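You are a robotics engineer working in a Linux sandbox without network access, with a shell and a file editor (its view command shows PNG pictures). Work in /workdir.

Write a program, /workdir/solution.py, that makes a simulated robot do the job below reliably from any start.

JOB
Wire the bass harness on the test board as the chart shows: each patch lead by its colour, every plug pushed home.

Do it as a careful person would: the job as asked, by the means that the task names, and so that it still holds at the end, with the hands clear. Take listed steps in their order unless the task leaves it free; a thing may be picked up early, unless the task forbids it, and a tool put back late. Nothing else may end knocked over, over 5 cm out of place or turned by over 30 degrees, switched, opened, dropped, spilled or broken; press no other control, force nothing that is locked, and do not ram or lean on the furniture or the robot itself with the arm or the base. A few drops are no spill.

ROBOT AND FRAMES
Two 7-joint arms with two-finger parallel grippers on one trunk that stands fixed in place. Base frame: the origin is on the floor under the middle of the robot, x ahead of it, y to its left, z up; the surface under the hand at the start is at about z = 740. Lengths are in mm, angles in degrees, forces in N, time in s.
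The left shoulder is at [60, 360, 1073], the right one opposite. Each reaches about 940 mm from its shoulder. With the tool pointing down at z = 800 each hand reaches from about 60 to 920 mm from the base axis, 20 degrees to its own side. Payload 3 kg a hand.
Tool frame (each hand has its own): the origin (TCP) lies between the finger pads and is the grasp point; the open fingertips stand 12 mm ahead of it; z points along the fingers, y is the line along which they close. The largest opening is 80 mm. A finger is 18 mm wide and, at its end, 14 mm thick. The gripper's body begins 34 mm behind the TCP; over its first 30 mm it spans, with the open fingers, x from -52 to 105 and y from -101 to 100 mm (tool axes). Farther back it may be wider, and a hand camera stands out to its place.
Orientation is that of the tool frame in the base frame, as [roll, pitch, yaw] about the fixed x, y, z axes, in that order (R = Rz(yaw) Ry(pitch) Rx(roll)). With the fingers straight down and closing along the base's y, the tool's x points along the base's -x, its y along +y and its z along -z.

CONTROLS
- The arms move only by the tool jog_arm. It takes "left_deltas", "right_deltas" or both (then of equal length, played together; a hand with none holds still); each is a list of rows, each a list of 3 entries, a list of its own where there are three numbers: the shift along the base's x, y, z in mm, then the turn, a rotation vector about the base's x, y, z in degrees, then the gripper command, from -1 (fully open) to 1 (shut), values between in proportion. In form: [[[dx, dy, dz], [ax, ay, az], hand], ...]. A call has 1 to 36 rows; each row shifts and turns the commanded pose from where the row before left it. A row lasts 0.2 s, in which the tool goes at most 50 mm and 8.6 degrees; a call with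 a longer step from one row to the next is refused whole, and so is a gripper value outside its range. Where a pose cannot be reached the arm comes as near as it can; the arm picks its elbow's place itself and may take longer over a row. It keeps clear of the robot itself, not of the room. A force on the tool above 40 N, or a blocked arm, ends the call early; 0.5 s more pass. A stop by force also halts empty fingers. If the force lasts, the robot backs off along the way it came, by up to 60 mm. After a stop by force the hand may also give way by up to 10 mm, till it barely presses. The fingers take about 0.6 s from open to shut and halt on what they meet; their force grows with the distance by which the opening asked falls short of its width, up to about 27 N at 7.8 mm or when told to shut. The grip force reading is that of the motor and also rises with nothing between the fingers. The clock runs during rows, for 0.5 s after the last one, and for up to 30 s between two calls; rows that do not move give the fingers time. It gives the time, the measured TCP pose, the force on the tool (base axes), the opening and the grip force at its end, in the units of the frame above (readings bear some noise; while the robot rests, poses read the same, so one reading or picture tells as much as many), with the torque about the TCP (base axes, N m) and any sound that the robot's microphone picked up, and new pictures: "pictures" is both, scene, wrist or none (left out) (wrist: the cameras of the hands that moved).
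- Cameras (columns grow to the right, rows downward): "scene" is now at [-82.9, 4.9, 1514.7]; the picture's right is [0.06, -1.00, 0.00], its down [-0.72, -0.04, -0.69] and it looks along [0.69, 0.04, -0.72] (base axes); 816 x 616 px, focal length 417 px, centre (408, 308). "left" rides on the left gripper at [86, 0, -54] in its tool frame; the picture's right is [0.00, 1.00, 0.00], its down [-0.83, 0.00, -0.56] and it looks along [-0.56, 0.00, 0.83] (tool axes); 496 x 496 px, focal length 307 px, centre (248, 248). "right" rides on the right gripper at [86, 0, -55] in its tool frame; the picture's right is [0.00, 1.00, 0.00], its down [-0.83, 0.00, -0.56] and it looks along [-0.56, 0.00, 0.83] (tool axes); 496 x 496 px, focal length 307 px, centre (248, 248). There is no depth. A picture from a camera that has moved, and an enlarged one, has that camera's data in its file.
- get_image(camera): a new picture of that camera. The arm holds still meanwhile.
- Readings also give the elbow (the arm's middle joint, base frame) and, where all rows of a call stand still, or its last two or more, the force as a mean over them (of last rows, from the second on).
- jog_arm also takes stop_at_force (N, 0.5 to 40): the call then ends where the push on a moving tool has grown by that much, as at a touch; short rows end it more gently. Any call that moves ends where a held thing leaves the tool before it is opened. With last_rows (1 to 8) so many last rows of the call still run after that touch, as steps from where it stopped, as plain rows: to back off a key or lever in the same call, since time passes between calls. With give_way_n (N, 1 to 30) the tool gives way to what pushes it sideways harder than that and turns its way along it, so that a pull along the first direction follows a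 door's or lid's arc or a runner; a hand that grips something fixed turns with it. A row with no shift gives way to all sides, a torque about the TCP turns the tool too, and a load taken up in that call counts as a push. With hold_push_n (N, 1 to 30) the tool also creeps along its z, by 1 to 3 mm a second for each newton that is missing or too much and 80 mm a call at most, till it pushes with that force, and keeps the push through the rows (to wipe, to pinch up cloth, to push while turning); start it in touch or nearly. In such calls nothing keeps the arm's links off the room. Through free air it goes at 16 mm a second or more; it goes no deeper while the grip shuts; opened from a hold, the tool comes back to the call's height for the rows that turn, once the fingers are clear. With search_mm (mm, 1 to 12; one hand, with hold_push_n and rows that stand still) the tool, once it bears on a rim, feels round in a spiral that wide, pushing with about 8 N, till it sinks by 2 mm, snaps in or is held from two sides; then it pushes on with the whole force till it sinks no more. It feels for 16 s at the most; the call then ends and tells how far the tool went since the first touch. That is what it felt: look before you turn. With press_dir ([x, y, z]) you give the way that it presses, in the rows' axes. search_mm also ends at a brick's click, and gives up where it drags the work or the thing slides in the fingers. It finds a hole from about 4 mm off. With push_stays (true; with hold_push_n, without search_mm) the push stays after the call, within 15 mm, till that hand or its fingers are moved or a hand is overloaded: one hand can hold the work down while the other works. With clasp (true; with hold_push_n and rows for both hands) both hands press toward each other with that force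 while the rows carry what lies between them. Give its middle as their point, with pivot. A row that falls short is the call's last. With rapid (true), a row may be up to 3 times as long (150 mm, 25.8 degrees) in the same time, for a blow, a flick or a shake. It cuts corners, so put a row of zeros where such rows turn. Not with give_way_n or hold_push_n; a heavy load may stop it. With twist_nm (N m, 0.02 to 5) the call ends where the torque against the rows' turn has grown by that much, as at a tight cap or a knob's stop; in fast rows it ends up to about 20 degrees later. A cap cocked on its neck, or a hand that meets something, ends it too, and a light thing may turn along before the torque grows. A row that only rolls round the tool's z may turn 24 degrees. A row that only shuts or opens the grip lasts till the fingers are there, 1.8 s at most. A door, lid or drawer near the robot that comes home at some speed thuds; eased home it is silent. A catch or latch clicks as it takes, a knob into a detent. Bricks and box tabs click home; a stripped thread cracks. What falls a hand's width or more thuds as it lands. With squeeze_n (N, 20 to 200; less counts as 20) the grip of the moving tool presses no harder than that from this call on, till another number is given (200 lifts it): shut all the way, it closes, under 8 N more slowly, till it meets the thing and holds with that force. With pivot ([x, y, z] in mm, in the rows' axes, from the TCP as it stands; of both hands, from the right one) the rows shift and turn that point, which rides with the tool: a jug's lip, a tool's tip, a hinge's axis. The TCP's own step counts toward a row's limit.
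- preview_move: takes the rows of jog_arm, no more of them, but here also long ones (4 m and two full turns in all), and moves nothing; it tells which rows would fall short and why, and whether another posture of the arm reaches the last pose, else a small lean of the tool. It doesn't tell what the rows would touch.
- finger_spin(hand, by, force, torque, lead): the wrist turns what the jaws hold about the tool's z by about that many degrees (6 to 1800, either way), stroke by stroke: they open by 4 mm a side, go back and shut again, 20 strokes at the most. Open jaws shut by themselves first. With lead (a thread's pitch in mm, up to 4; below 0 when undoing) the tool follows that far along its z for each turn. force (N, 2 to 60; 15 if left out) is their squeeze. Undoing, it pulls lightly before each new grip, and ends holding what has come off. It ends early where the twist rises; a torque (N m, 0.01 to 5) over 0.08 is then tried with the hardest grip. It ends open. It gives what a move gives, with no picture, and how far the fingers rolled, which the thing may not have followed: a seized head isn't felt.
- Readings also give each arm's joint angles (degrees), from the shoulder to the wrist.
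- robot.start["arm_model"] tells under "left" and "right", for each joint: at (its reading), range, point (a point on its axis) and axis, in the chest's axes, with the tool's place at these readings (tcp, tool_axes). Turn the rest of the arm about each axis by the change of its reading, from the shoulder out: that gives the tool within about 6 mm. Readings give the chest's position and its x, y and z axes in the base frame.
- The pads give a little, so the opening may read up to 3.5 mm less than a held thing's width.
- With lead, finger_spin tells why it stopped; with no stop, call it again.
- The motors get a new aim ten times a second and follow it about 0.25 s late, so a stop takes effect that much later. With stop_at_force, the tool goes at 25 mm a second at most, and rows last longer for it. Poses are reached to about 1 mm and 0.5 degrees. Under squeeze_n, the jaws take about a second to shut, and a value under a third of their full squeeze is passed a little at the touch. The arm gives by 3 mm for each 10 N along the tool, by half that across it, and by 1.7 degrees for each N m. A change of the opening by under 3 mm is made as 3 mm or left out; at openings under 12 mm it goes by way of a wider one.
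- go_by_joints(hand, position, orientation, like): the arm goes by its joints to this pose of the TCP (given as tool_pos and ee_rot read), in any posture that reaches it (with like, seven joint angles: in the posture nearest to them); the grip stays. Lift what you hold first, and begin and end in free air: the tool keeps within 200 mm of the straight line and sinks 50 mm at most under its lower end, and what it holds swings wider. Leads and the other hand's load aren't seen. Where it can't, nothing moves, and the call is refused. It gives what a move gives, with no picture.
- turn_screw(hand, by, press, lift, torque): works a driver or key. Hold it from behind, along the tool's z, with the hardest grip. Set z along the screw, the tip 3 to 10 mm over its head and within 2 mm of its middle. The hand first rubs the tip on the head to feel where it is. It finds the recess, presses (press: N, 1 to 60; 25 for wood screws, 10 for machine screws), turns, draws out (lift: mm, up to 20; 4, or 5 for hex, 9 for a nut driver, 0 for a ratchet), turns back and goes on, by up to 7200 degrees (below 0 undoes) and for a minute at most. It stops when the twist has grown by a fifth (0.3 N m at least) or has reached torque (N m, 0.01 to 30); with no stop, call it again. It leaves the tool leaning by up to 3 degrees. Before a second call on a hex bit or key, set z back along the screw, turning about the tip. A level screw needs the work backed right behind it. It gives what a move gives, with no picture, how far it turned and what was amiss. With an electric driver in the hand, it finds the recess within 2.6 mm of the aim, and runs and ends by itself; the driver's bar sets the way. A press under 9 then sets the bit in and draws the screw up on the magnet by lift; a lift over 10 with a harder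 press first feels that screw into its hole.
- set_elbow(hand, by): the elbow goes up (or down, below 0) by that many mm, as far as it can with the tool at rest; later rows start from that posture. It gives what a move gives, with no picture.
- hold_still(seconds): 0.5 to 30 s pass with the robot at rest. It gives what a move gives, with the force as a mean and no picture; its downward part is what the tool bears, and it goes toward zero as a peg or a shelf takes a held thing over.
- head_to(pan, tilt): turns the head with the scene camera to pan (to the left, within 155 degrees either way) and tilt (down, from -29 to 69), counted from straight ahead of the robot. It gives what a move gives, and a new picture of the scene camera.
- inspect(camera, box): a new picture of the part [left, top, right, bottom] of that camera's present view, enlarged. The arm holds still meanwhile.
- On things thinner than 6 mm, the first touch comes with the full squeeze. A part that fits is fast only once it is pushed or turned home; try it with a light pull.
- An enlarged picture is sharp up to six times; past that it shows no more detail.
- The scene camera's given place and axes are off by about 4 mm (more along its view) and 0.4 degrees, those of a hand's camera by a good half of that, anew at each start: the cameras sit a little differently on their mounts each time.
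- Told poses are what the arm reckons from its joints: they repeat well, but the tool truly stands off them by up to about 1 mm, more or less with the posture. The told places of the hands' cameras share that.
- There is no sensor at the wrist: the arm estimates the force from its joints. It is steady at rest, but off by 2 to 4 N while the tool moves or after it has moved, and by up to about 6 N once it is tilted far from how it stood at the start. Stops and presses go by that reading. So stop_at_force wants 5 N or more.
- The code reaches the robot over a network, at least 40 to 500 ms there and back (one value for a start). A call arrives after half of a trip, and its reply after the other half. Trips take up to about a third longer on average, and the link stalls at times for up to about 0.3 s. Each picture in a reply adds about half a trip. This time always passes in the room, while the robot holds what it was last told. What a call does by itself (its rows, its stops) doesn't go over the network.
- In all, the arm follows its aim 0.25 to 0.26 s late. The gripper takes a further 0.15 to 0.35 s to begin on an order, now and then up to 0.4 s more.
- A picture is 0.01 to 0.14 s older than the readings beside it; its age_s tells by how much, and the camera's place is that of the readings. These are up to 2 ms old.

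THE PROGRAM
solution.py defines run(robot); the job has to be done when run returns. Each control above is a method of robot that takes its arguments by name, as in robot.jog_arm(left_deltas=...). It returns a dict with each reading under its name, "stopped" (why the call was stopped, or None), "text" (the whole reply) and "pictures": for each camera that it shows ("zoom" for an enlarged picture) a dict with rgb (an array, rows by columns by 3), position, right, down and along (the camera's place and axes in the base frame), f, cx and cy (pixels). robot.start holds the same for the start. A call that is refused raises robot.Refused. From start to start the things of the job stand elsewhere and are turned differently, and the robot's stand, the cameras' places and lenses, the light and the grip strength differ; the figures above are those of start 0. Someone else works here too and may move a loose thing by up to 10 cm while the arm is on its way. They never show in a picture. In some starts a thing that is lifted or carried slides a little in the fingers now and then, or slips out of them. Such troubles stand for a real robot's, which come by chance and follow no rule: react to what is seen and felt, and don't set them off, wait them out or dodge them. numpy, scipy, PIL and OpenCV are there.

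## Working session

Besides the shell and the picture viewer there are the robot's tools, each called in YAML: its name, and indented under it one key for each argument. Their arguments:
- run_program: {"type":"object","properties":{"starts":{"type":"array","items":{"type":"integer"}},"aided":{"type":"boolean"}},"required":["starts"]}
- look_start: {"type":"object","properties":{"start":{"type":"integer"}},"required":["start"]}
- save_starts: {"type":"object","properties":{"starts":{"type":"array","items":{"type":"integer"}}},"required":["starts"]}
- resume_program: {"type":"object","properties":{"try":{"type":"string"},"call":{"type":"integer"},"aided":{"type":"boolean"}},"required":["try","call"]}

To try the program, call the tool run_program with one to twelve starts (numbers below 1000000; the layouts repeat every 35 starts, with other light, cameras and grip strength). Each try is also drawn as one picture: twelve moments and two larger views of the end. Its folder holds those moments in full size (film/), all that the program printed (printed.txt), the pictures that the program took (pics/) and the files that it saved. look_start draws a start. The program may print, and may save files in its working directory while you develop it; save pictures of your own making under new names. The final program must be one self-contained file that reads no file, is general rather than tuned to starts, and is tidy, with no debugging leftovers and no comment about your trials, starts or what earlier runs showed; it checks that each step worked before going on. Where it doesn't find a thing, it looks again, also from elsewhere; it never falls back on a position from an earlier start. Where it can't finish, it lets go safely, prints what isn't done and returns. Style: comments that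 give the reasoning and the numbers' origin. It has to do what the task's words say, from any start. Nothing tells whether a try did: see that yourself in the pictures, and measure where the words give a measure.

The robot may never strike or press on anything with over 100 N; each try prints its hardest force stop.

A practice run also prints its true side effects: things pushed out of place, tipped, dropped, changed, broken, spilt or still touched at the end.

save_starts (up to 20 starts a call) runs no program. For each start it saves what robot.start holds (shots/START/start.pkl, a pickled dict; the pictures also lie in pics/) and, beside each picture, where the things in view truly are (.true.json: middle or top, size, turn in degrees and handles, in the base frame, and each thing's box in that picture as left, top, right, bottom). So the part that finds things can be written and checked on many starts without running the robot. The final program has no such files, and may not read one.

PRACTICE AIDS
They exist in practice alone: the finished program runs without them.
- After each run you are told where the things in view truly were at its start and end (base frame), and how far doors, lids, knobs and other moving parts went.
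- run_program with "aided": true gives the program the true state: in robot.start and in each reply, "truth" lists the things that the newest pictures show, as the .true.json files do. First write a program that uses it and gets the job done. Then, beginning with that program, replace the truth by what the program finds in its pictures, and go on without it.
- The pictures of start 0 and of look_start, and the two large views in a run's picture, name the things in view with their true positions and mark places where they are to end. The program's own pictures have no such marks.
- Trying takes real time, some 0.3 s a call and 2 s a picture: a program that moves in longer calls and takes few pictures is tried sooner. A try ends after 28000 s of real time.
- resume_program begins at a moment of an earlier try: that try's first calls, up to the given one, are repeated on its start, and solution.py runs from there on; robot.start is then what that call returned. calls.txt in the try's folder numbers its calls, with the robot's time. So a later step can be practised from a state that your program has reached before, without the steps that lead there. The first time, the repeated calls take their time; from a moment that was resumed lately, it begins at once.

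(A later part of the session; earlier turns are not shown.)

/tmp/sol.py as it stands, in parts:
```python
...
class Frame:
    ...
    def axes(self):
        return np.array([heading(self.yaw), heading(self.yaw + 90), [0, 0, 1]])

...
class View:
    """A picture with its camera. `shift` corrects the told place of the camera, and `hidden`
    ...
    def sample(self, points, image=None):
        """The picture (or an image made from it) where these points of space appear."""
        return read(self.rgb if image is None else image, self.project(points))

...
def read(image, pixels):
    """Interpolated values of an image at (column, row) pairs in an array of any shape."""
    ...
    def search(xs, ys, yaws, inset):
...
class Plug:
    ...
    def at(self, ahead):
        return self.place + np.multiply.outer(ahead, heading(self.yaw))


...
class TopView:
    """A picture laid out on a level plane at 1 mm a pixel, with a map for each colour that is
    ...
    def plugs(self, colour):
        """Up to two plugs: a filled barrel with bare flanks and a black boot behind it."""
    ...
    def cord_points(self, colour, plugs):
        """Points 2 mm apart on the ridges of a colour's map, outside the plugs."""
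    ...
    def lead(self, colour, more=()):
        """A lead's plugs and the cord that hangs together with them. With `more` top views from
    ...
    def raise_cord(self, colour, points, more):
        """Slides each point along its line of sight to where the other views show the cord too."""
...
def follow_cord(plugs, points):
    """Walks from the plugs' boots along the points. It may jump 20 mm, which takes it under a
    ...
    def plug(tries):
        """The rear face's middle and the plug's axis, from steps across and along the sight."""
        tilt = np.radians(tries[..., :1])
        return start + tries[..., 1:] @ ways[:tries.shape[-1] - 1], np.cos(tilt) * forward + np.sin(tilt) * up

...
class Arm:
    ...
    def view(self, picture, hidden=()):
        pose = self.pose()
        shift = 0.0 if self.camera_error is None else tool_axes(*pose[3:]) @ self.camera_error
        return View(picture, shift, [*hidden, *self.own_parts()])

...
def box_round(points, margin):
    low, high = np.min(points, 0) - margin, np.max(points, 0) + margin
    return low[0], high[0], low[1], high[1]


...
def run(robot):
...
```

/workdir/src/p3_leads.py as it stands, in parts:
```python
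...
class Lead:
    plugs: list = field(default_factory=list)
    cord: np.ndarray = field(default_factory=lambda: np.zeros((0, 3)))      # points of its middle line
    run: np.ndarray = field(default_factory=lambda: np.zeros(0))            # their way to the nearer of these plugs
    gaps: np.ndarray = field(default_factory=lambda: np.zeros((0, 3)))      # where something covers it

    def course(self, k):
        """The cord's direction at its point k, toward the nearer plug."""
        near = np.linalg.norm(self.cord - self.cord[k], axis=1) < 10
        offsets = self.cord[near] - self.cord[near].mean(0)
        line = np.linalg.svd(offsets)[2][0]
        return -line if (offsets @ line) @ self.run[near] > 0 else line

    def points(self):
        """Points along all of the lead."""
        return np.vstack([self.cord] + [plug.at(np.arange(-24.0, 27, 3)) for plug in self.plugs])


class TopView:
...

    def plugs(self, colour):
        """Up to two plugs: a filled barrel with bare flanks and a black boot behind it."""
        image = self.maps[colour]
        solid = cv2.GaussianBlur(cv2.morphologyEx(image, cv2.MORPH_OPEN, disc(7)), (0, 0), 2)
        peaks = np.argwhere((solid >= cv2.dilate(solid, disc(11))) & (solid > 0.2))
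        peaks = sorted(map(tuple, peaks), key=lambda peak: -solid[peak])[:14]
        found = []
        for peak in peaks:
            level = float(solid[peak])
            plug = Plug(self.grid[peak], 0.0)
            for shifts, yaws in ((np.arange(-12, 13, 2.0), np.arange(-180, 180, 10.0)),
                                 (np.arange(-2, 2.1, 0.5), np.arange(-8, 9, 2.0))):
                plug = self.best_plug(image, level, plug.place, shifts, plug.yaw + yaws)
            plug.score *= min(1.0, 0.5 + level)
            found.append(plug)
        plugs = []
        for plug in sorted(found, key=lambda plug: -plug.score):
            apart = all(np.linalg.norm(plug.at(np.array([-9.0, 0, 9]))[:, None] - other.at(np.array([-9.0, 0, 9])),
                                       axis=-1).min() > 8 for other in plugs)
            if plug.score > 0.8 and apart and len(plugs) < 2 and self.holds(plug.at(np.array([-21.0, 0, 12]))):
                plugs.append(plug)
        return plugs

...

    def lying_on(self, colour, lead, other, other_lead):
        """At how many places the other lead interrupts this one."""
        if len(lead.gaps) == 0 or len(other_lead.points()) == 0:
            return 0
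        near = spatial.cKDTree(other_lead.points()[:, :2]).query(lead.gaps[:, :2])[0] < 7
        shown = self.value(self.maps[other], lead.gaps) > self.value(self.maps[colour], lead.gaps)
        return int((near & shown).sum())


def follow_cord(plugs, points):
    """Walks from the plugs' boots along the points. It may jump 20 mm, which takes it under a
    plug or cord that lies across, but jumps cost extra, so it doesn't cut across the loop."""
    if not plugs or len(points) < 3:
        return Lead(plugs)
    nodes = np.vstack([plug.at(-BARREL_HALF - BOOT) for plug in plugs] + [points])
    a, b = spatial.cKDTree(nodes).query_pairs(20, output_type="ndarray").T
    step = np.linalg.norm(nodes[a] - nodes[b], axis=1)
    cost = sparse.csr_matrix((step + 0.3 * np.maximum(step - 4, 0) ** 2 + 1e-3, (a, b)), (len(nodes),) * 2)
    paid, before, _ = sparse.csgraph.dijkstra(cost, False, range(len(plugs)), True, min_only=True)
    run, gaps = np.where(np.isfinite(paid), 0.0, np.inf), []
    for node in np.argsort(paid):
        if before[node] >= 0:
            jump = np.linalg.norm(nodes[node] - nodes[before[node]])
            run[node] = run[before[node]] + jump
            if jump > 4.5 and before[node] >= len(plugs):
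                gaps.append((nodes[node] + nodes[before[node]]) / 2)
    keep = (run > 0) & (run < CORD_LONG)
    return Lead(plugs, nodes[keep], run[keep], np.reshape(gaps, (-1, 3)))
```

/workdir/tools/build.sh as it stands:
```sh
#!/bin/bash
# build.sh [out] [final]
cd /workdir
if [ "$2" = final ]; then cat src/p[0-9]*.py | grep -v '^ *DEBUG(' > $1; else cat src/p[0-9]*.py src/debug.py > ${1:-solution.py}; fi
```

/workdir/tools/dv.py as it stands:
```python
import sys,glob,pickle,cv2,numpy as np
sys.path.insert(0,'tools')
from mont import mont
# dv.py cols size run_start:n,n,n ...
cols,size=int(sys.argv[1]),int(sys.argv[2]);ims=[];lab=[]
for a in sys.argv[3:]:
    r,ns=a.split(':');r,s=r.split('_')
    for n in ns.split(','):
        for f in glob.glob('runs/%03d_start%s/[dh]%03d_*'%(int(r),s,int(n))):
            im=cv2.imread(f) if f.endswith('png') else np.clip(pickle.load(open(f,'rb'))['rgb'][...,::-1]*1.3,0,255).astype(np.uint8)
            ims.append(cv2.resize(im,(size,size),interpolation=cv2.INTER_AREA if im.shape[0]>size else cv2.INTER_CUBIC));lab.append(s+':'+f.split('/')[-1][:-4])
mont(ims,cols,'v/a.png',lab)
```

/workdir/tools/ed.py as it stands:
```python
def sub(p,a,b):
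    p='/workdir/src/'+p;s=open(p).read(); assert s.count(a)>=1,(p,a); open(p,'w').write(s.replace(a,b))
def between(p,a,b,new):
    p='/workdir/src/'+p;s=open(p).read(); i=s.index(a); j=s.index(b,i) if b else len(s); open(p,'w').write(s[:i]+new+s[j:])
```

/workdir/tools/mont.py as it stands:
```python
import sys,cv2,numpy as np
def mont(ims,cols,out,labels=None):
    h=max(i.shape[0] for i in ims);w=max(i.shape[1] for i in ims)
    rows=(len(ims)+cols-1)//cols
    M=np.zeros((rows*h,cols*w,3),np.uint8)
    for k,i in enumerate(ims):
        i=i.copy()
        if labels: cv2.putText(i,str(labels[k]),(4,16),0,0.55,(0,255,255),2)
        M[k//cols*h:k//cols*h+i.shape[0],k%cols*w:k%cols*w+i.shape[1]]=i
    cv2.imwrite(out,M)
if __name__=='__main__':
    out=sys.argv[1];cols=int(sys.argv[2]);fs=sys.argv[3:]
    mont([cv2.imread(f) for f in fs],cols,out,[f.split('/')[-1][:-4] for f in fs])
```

View /workdir/v/a.png

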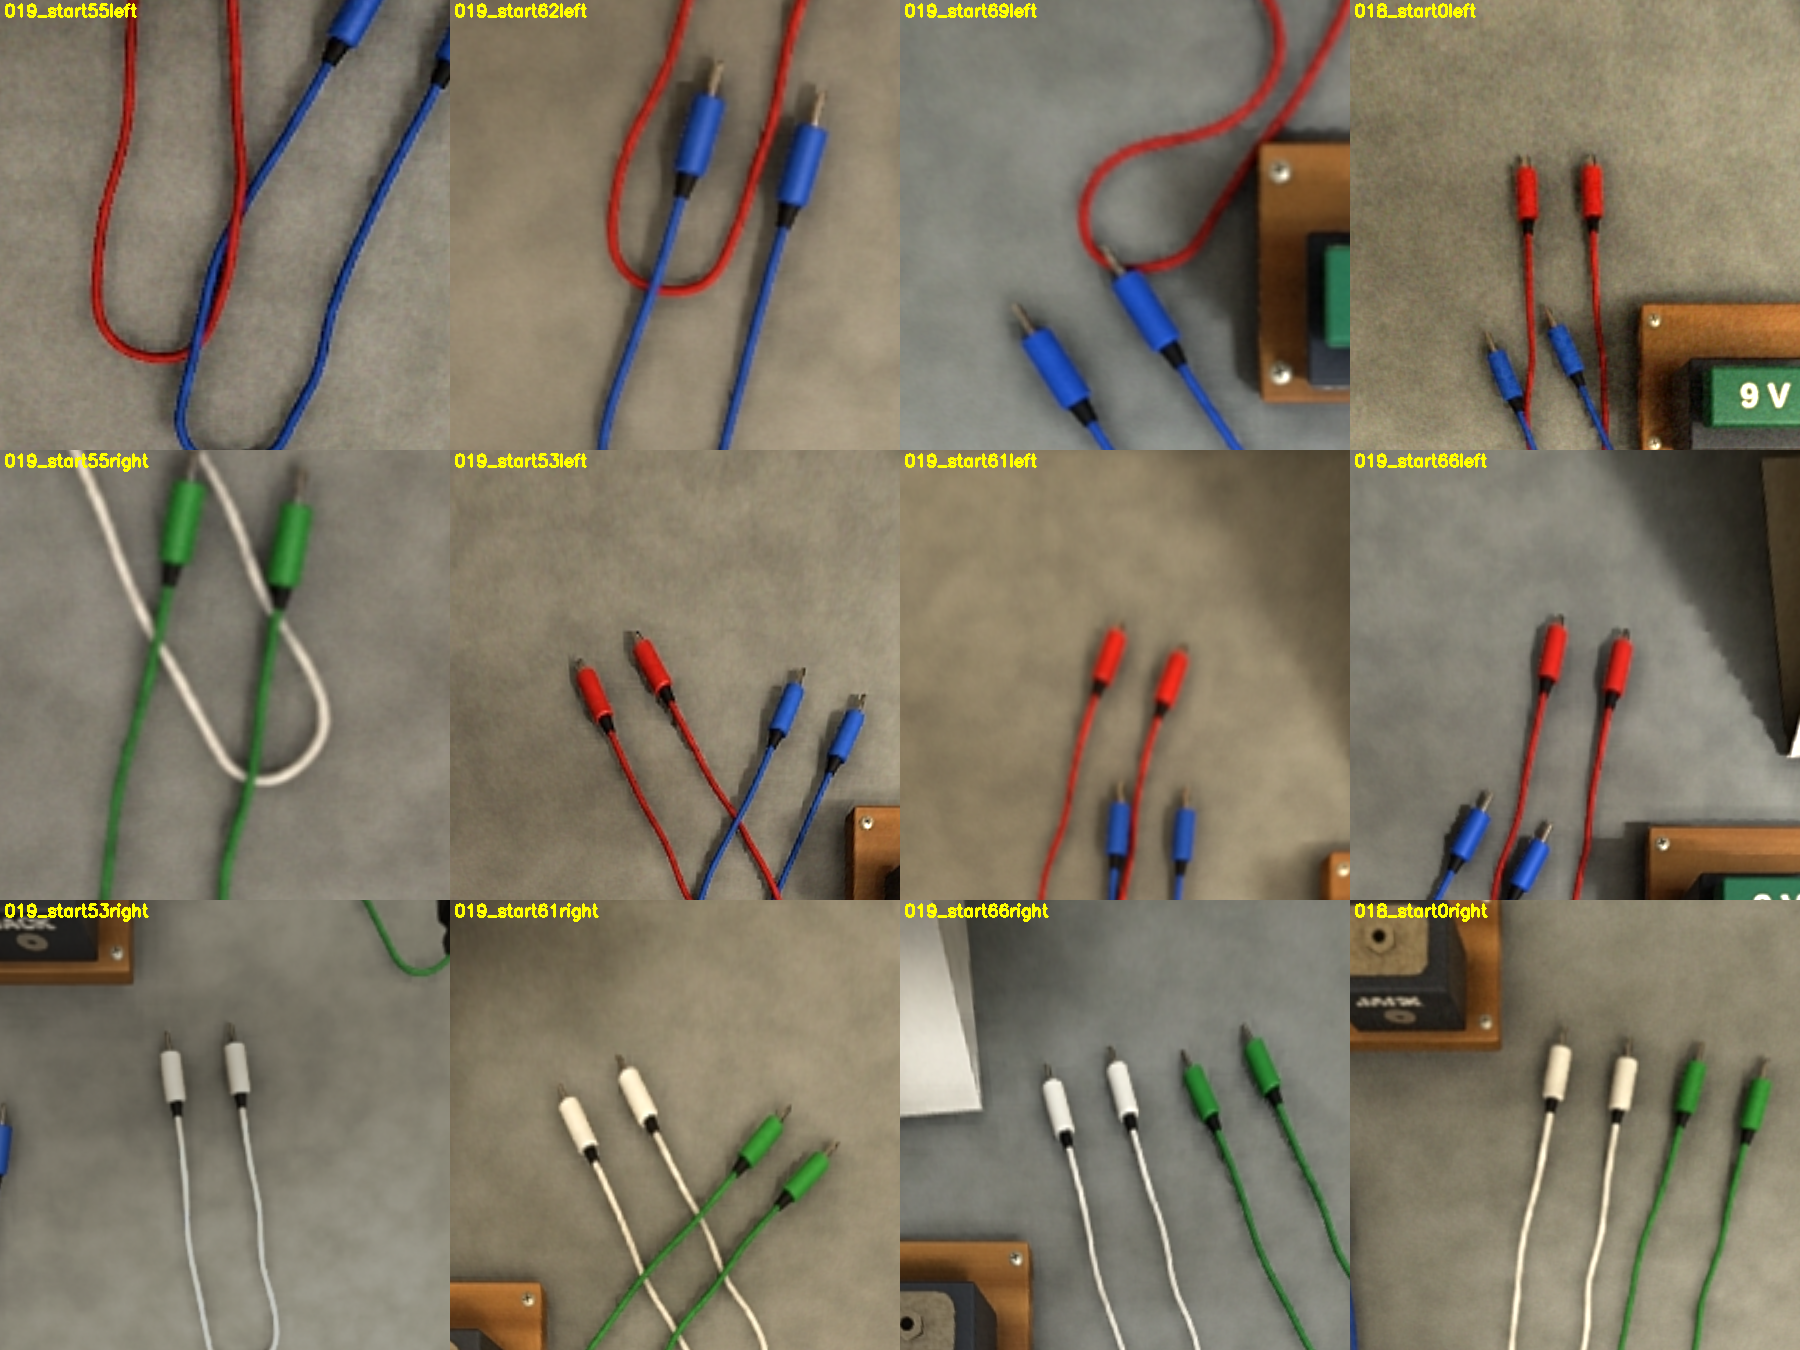

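```bash
cd /workdir && cat > tools/off.py <<'EOF'
import sys,glob,json,cv2,numpy as np,re,importlib.util,subprocess
sys.path.insert(0,'tools')
from mont import mont
subprocess.run(['tools/build.sh','/tmp/sol.py','final'],stdout=subprocess.DEVNULL)
sp=importlib.util.spec_from_file_location('s','/tmp/sol.py');S=importlib.util.module_from_spec(sp);sys.modules['s']=S;sp.loader.exec_module(S)
def load(f):
    j=json.load(open(f[:-4]+'.json'));j['rgb']=cv2.imread(f)[...,::-1];return j
def calls(run):
    return {int(l.split()[0]):float(l.split()[1]) for l in open('runs/%s/calls.txt'%run)}
def pics(run,t,n=3):
    """the last n hand pictures taken up to time t"""
    c=calls(run)
    fs=sorted((int(f.split('/')[-1].split('_')[0]),f) for f in glob.glob('runs/%s/pics/*.png'%run) if re.search('_(left|right).png',f))
    return fs,c
def show(top,leads,size=450):
    im=top.view.sample(top.grid)[...,::-1];im=im*(110/np.median(im[top.valid]));im[~top.valid]*=.4
    im=np.ascontiguousarray(np.clip(im,0,255).astype(np.uint8)[::-1,::-1]);o=top.grid[-1,-1];cam=top.view.place
    def px(p):
        p=cam+(p-cam)*(o[2]-cam[2])/(p[2]-cam[2]);return (int(round(o[1]-p[1])),int(round(o[0]-p[0])))
    for L in leads:
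        for p in L.cord: cv2.circle(im,px(p),0,(255,0,255) if p[2]<747 else (0,255,255),-1)
        for p in L.plugs: cv2.arrowedLine(im,px(p.at(14.)),px(p.at(44.)),(0,255,255),1,tipLength=.3)
    return cv2.resize(im,(size,size))
EOF
cat runs/019_start69/pics/025_left.json; echo; ls runs/019_start69/pics | grep png | tr '\n' ' ' | cut -c1-900; sed -n '118,140p' runs/019_start69/calls.txt | tr '\n' ';'
```

```text
000_left.png 000_right.png 000_scene.png 003_scene.png 004_zoom.png 005_zoom.png 008_zoom.png 010_zoom.png 014_zoom.png 017_zoom.png 019_scene.png 020_zoom.png 021_zoom.png 024_left.png 026_left.png 028_left.png 031_left.png 047_left.png 050_left.png 059_zoom.png 070_left.png 072_zoom.png 074_left.png 083_zoom.png 089_zoom.png 091_left.png 094_left.png 102_zoom.png 108_zoom.png 110_left.png 113_left.png 121_zoom.png 127_zoom.png 129_scene.png 130_zoom.png 131_zoom.png 133_left.png 135_left.png 137_left.png 142_zoom.png 144_scene.png 145_zoom.png 146_zoom.png 148_left.png 150_left.png 152_left.png 156_right.png 170_left.png 172_left.png 180_zoom.png 188_scene.png 189_zoom.png 190_zoom.png 192_right.png 194_right.png 196_right.png 198_right.png 212_left.png 215_zoom.png 217_left.png 224_zoom.png 236_right.png 240_zoom.png 242_left.png 249_zoom.png 257_scene.png 258_zoom.png 259_zoom.png 26
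118 244.2 s jog_arm;119 244.4 s get_image;120 245.0 s inspect;121 246.3 s inspect;122 251.4 s jog_arm;123 251.6 s get_image;124 253.4 s jog_arm;125 253.6 s get_image;126 255.4 s jog_arm;127 255.6 s get_image;128 260.1 s jog_arm;129 265.6 s jog_arm;130 265.7 s get_image;131 267.1 s jog_arm;132 269.4 s jog_arm;133 271.4 s jog_arm;134 277.9 s jog_arm;135 285.8 s jog_arm;136 288.1 s jog_arm;137 291.3 s jog_arm;138 293.3 s jog_arm;139 294.8 s jog_arm;140 300.7 s jog_arm;cat: runs/019_start69/pics/025_left.json: No such file or directory
```

```bash
cd /workdir && cat > /tmp/z.py <<'EOF'
exec(open('tools/off.py').read())
vs=[S.View(load('runs/019_start69/pics/%03d_left.png'%n)) for n in (133,135,137)]
print([v.place for v in vs])
box=S.box_round([np.array([520,60,744.])],230)
tops=[S.TopView(v,box) for v in vs]
pl=tops[0].plugs('red');print(pl)
pts=tops[0].cord_points('red',pl);print(len(pts))
up=tops[0].raise_cord('red',pts,tops[1:]);print(np.round(up[::12]))
L=S.follow_cord(pl,up);print(len(L.cord))
L=S.follow_cord(pl[:1],up);print(len(L.cord))
for p in pl: print(p.at(-23.), np.sort(np.linalg.norm(up-p.at(-23.),axis=1))[:3])
EOF
python3 /tmp/z.py
```

```text
[array([ 473.1,   80.3, 1069.5]), array([ 492. ,  135.3, 1070.1]), array([ 415.7,   71.1, 1070. ])]
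[Plug(place=array([518.19145156,  59.26787878, 744.        ]), yaw=-36.0, score=1.1128106117248535), Plug(place=array([488.7636959 ,  85.24854987, 744.        ]), yaw=130.0, score=0.8800963163375854)]
176
[[485. 106. 748.]
 [489. 125. 746.]
 [495. 147. 744.]
 [501. 163. 746.]
 [505. 184. 744.]
 [507. 208. 742.]
 [517. 224. 742.]
 [533. 233. 744.]
 [554. 238. 746.]
 [573. 228. 754.]
 [583. 217. 760.]
 [597. 207. 766.]
 [613. 202. 772.]
 [628. 202. 776.]
 [644. 204. 780.]]
0
0
[499.58406069  72.78693958 744.        ] [36.25517313 37.4322087  38.81719286]
[503.54781092  67.62952767 744.        ] [42.58562507 43.74160384 45.09698222]
```

```bash
cd /workdir && grep -h " plugs " runs/01[5-9]_*/log.txt | grep -o "[0-9.]*\]" | tr -d ']' | awk '{printf "%.1f\n", int($1*2)/2}' | sort -n | uniq -c | tr '\n' ';'; echo; grep -H " plugs " runs/01[5-9]_*/log.txt | grep -E " (8|9)\.[0-9]\]" | grep -v "start55\|start64" | sed 's/runs.0//; s/.log.txt//' | cut -c1-120; grep -h " hover " runs/01[89]_*/log.txt | awk '{print $NF}' | sort -n | uniq -c | tr -s ' ' | tr '\n' ';'
```

```text
      3 8.0;      2 8.5;      8 9.0;      3 9.5;      9 10.0;     29 10.5;    189 11.0;     33 11.5;
18_start0:51 t439 plugs white [-103.7, -27.2, -58.0, 9.9]
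18_start12:121 t711 plugs green [-89.1, -141.4, 24.0, 8.9]
18_start12:133 t750 plugs green [-82.3, -155.9, 22.0, 8.5]
18_start19:63 t438 plugs blue [-123.4, 58.0, -86.0, 8.3] [-120.8, -100.6, -46.0, 11.4]
19_start62:18 t200 plugs red [-137.7, 153.5, -48.0, 9.2] [-110.6, 127.1, -42.0, 11.2]
19_start62:27 t231 plugs red [-157.9, 190.6, 110.0, 8.1] [-107.7, 124.6, -52.0, 11.3]
19_start67:4 t88 plugs red [-98.7, 159.8, 0.0, 11.3] [-151.1, 74.1, -38.0, 9.4]
 2 -8.0; 1 -6.0; 1 -5.5; 1 -4.0; 2 -3.5; 1 -2.0; 5 -1.8; 5 -1.5; 6 -1.2; 6 -1.0; 11 -0.8; 6 -0.5; 12 -0.2; 20 -0.0]; 9 0.0; 15 0.0]; 8 None; 10 0.2; 6 0.5; 3 0.8; 4 1.0; 4 1.2; 3 1.5; 1 1.8; 1 2.2; 2 2.5; 1 2.8; 1 3.0; 1 3.2; 1 3.8; 1 4.0; 1 4.2; 1 5.8; 1 6.0; 2 6.8;
```

```bash
cd /workdir && grep -A1 " fit " runs/019_start64/log.txt | grep -v "^--" | sed -n 7,18p | cut -c1-100; python3 tools/dv.py 5 380 19_64:121,132,143,173,250 19_54:43,46,50,55,59
```

```text
120    fit [3.2, 2.6, 14.4, 0.2] 0.5
121 t845 held [17.4, 0.4, -11.7] 3.2 10.0
131    fit [2.0, 2.9, 10.3, 0.3] 0.5
132 t881 held [13.8, 0.3, -10.0] 2.0 10.0
142    fit [4.5, -1.5, 0.0, -0.0] 0.7
143 t917 held [2.7, -0.1, -8.9] 4.5 10.0
151    fit [0.6, -0.2, -0.7, 0.1] 0.7
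152 t961 held [2.6, 0.2, -8.4] 0.6 10.0
172    fit [4.0, -4.7, 4.9, 0.2] 0.8
173 t1124 held [5.7, 0.3, -14.1] 4.0 9.6
249    fit [0.5, 4.0, 6.5, -0.6] 0.7
250 t1719 held [10.8, -0.7, -7.6] 0.5 10.4
```

View /workdir/v/a.png

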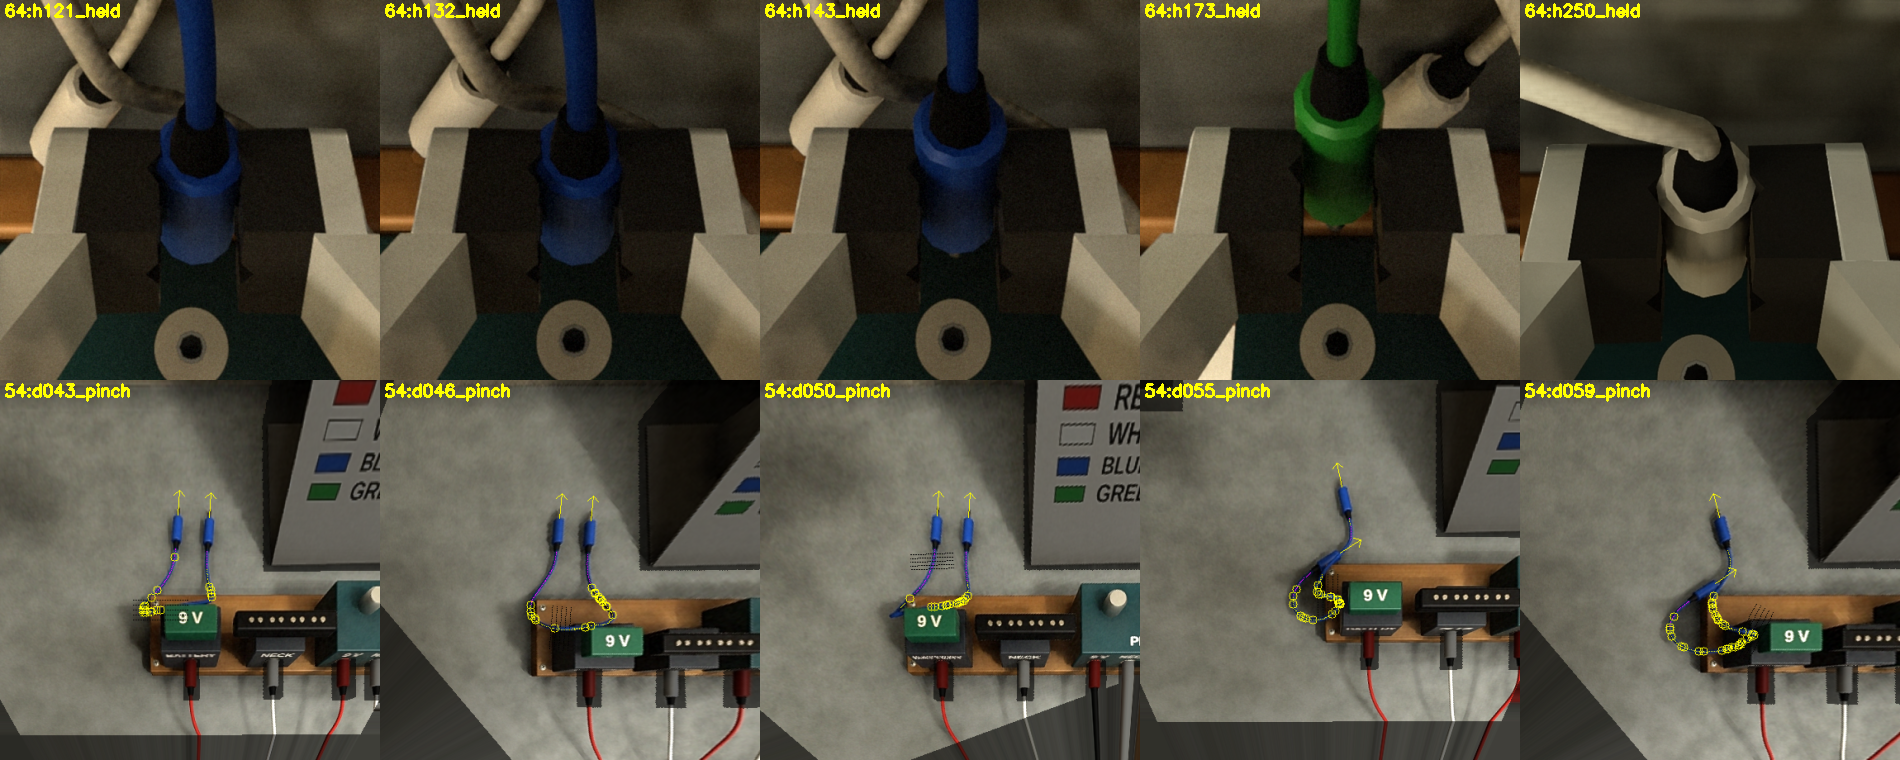

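```bash
cd /workdir && cp -r src src_019 && cat tools/ed.py && cat > /tmp/e1.py <<'EOF'
import sys;sys.path.insert(0,'tools')
from ed import *
# ---------------- p3
sub('p3_leads.py','''    gaps: np.ndarray = field(default_factory=lambda: np.zeros((0, 3)))      # where something covers it
''','''    gaps: np.ndarray = field(default_factory=lambda: np.zeros((0, 3)))      # covered points: x, y and way
''')
sub('p3_leads.py','''        return np.vstack([self.cord] + [plug.at(np.arange(-24.0, 27, 3)) for plug in self.plugs])
''','''        return np.vstack([self.cord] + [plug.at(np.arange(-24.0, 29, 2)) for plug in self.plugs])

    def burden(self, other):
        """How likely another lead is to come along if this one is lifted: it slides off near the
        plugs, but not near the middle. Mere touching counts less than lying on top."""
        tree = spatial.cKDTree(np.vstack([other.points()[:, :2], [[1e4, 1e4]]]))
        covered = self.gaps[tree.query(self.gaps[:, :2])[0] < 2, 2]
        touched = self.run[tree.query(self.cord[:, :2])[0] < 5]
        return max(covered.max(initial=0), 0.3 * touched.max(initial=0))
''')
sub('p3_leads.py','''    def plugs(self, colour):
        """Up to two plugs: a filled barrel with bare flanks and a black boot behind it."""''','''    def plugs(self, colour, most=2):
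        """The likeliest plugs: a filled barrel with bare flanks and a black boot behind it."""''')
sub('p3_leads.py','len(plugs) < 2 and','len(plugs) < most and')
between('p3_leads.py','''
    def lying_on(''','''

def follow_cord''','')
sub('p3_leads.py','''            if jump > 4.5 and before[node] >= len(plugs):
                gaps.append((nodes[node] + nodes[before[node]]) / 2)
''','''            if jump > 4.5:
                gaps += [[*point[:2], run[node]] for point in np.linspace(nodes[node], nodes[before[node]], int(jump))[1:-1]]
''')
EOF
python3 /tmp/e1.py; sed -n '/def raise_cord/,$p' src/p3_leads.py | head -20
```

```text
def sub(p,a,b):
    p='/workdir/src/'+p;s=open(p).read(); assert s.count(a)>=1,(p,a); open(p,'w').write(s.replace(a,b))
def between(p,a,b,new):
    p='/workdir/src/'+p;s=open(p).read(); i=s.index(a); j=s.index(b,i) if b else len(s); open(p,'w').write(s[:i]+new+s[j:])
    def raise_cord(self, colour, points, more):
        """Slides each point along its line of sight to where the other views show the cord too."""
        heights = TABLE + CORD_R + np.arange(0.0, 112, 2)
        sight = points - self.view.place
        tries = self.view.place + sight[:, None] * ((heights - self.view.place[2]) / sight[:, 2:])[..., None]
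        own = np.maximum(self.value(self.maps[colour], points), 0.2)[:, None]
        match = np.mean([np.where(top.view.sees(tries), np.minimum(top.value(top.maps[colour], tries) / own, 1.2), 0.4)
                         for top in more], 0)
        match = np.array([match[near].mean(0) for near in spatial.cKDTree(points).query_ball_point(points, 6)])
        best = (match - 0.002 * (heights - TABLE)).argmax(1)    # in doubt, the lower
        return tries[np.arange(len(points)), best]


def follow_cord(plugs, points):
    """Walks from the plugs' boots along the points. It may jump 20 mm, which takes it under a
    plug or cord that lies across, but jumps cost extra, so it doesn't cut across the loop."""
    if not plugs or len(points) < 3:
        return Lead(plugs)
    nodes = np.vstack([plug.at(-BARREL_HALF - BOOT) for plug in plugs] + [points])
    a, b = spatial.cKDTree(nodes).query_pairs(20, output_type="ndarray").T
```

```bash
cd /workdir && cat > /tmp/z.py <<'EOF'
exec(open('tools/off.py').read())
for run in sorted(glob.glob('runs/01[89]_*')):
  out=[]
  for hand,(a,b) in (('left',('red','blue')),('right',('white','green'))):
    fs=sorted(f for f in glob.glob('%s/pics/*_%s.png'%(run,hand)) if '000_' not in f)
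    fs=[f for f in fs if json.load(open(f[:-4]+'.json'))['position'][2]>1050]
    v=S.View(load(fs[0]))
    c=v.place+v.axes[2]*(744-v.place[2])/v.axes[2][2]
    top=S.TopView(v,S.box_round([c],230))
    A,B=top.lead(a),top.lead(b)
    out.append('%s(%d) %3d  %s(%d) %3d'%(a,len(A.plugs),A.burden(B),b,len(B.plugs),B.burden(A)))
  print(run[5:],' | '.join(out))
EOF
python3 /tmp/z.py
```

```text
018_start0 red(2) 130  blue(2)  14 | white(2)   0  green(2)   0
018_start12 red(2)   0  blue(0)   0 | white(2)   0  green(2)   0
018_start19 red(2)   0  blue(1)   0 | white(2)   0  green(0)   0
018_start2 red(2)   0  blue(1)   0 | white(2)   0  green(2)   0
019_start38 red(2)   0  blue(2)   0 | white(2)   0  green(2) 127
019_start42 red(2)   0  blue(2)   0 | white(2)   0  green(2)   0
019_start47 red(2)   0  blue(0)   0 | white(2)   0  green(2)   0
019_start53 red(2) 124  blue(2)  85 | white(2)   0  green(0)   0
019_start54 red(2)   0  blue(1)   0 | white(1)   0  green(0)   0
019_start55 red(2) 147  blue(2)  76 | white(2) 159  green(2)   8
019_start61 red(2)  43  blue(2)  54 | white(2) 120  green(2)  23
019_start62 red(2)  47  blue(2)  10 | white(2)   0  green(1)   0
019_start64 red(2)  38  blue(2)  69 | white(2)  47  green(2)  53
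019_start66 red(2) 152  blue(2)   5 | white(2)   0  green(2)   0
019_start67 red(2)  47  blue(2)   0 | white(2)   0  green(2)   0
019_start69 red(2)  57  blue(2)   0 | white(2)   0  green(0)   0
```

```bash
cd /workdir && cat > /tmp/z.py <<'EOF'
exec(open('tools/off.py').read())
ims=[];lab=[]
for run,hand in (('38','right'),('61','left'),('64','left'),('64','right'),('53','left'),('67','left')):
    a,b={'left':('red','blue'),'right':('white','green')}[hand]
    fs=sorted(f for f in glob.glob('runs/019_start%s/pics/*_%s.png'%(run,hand)) if '000_' not in f)
    fs=[f for f in fs if json.load(open(f[:-4]+'.json'))['position'][2]>1050]
    v=S.View(load(fs[0]))
    c=v.place+v.axes[2]*(744-v.place[2])/v.axes[2][2]
    top=S.TopView(v,S.box_round([c-[50,0,0]],180))
    ims.append(show(top,[],560));lab.append(run+hand)
mont(ims,3,'v/a.png',lab)
EOF
python3 /tmp/z.py
```

```text
(no output)
```

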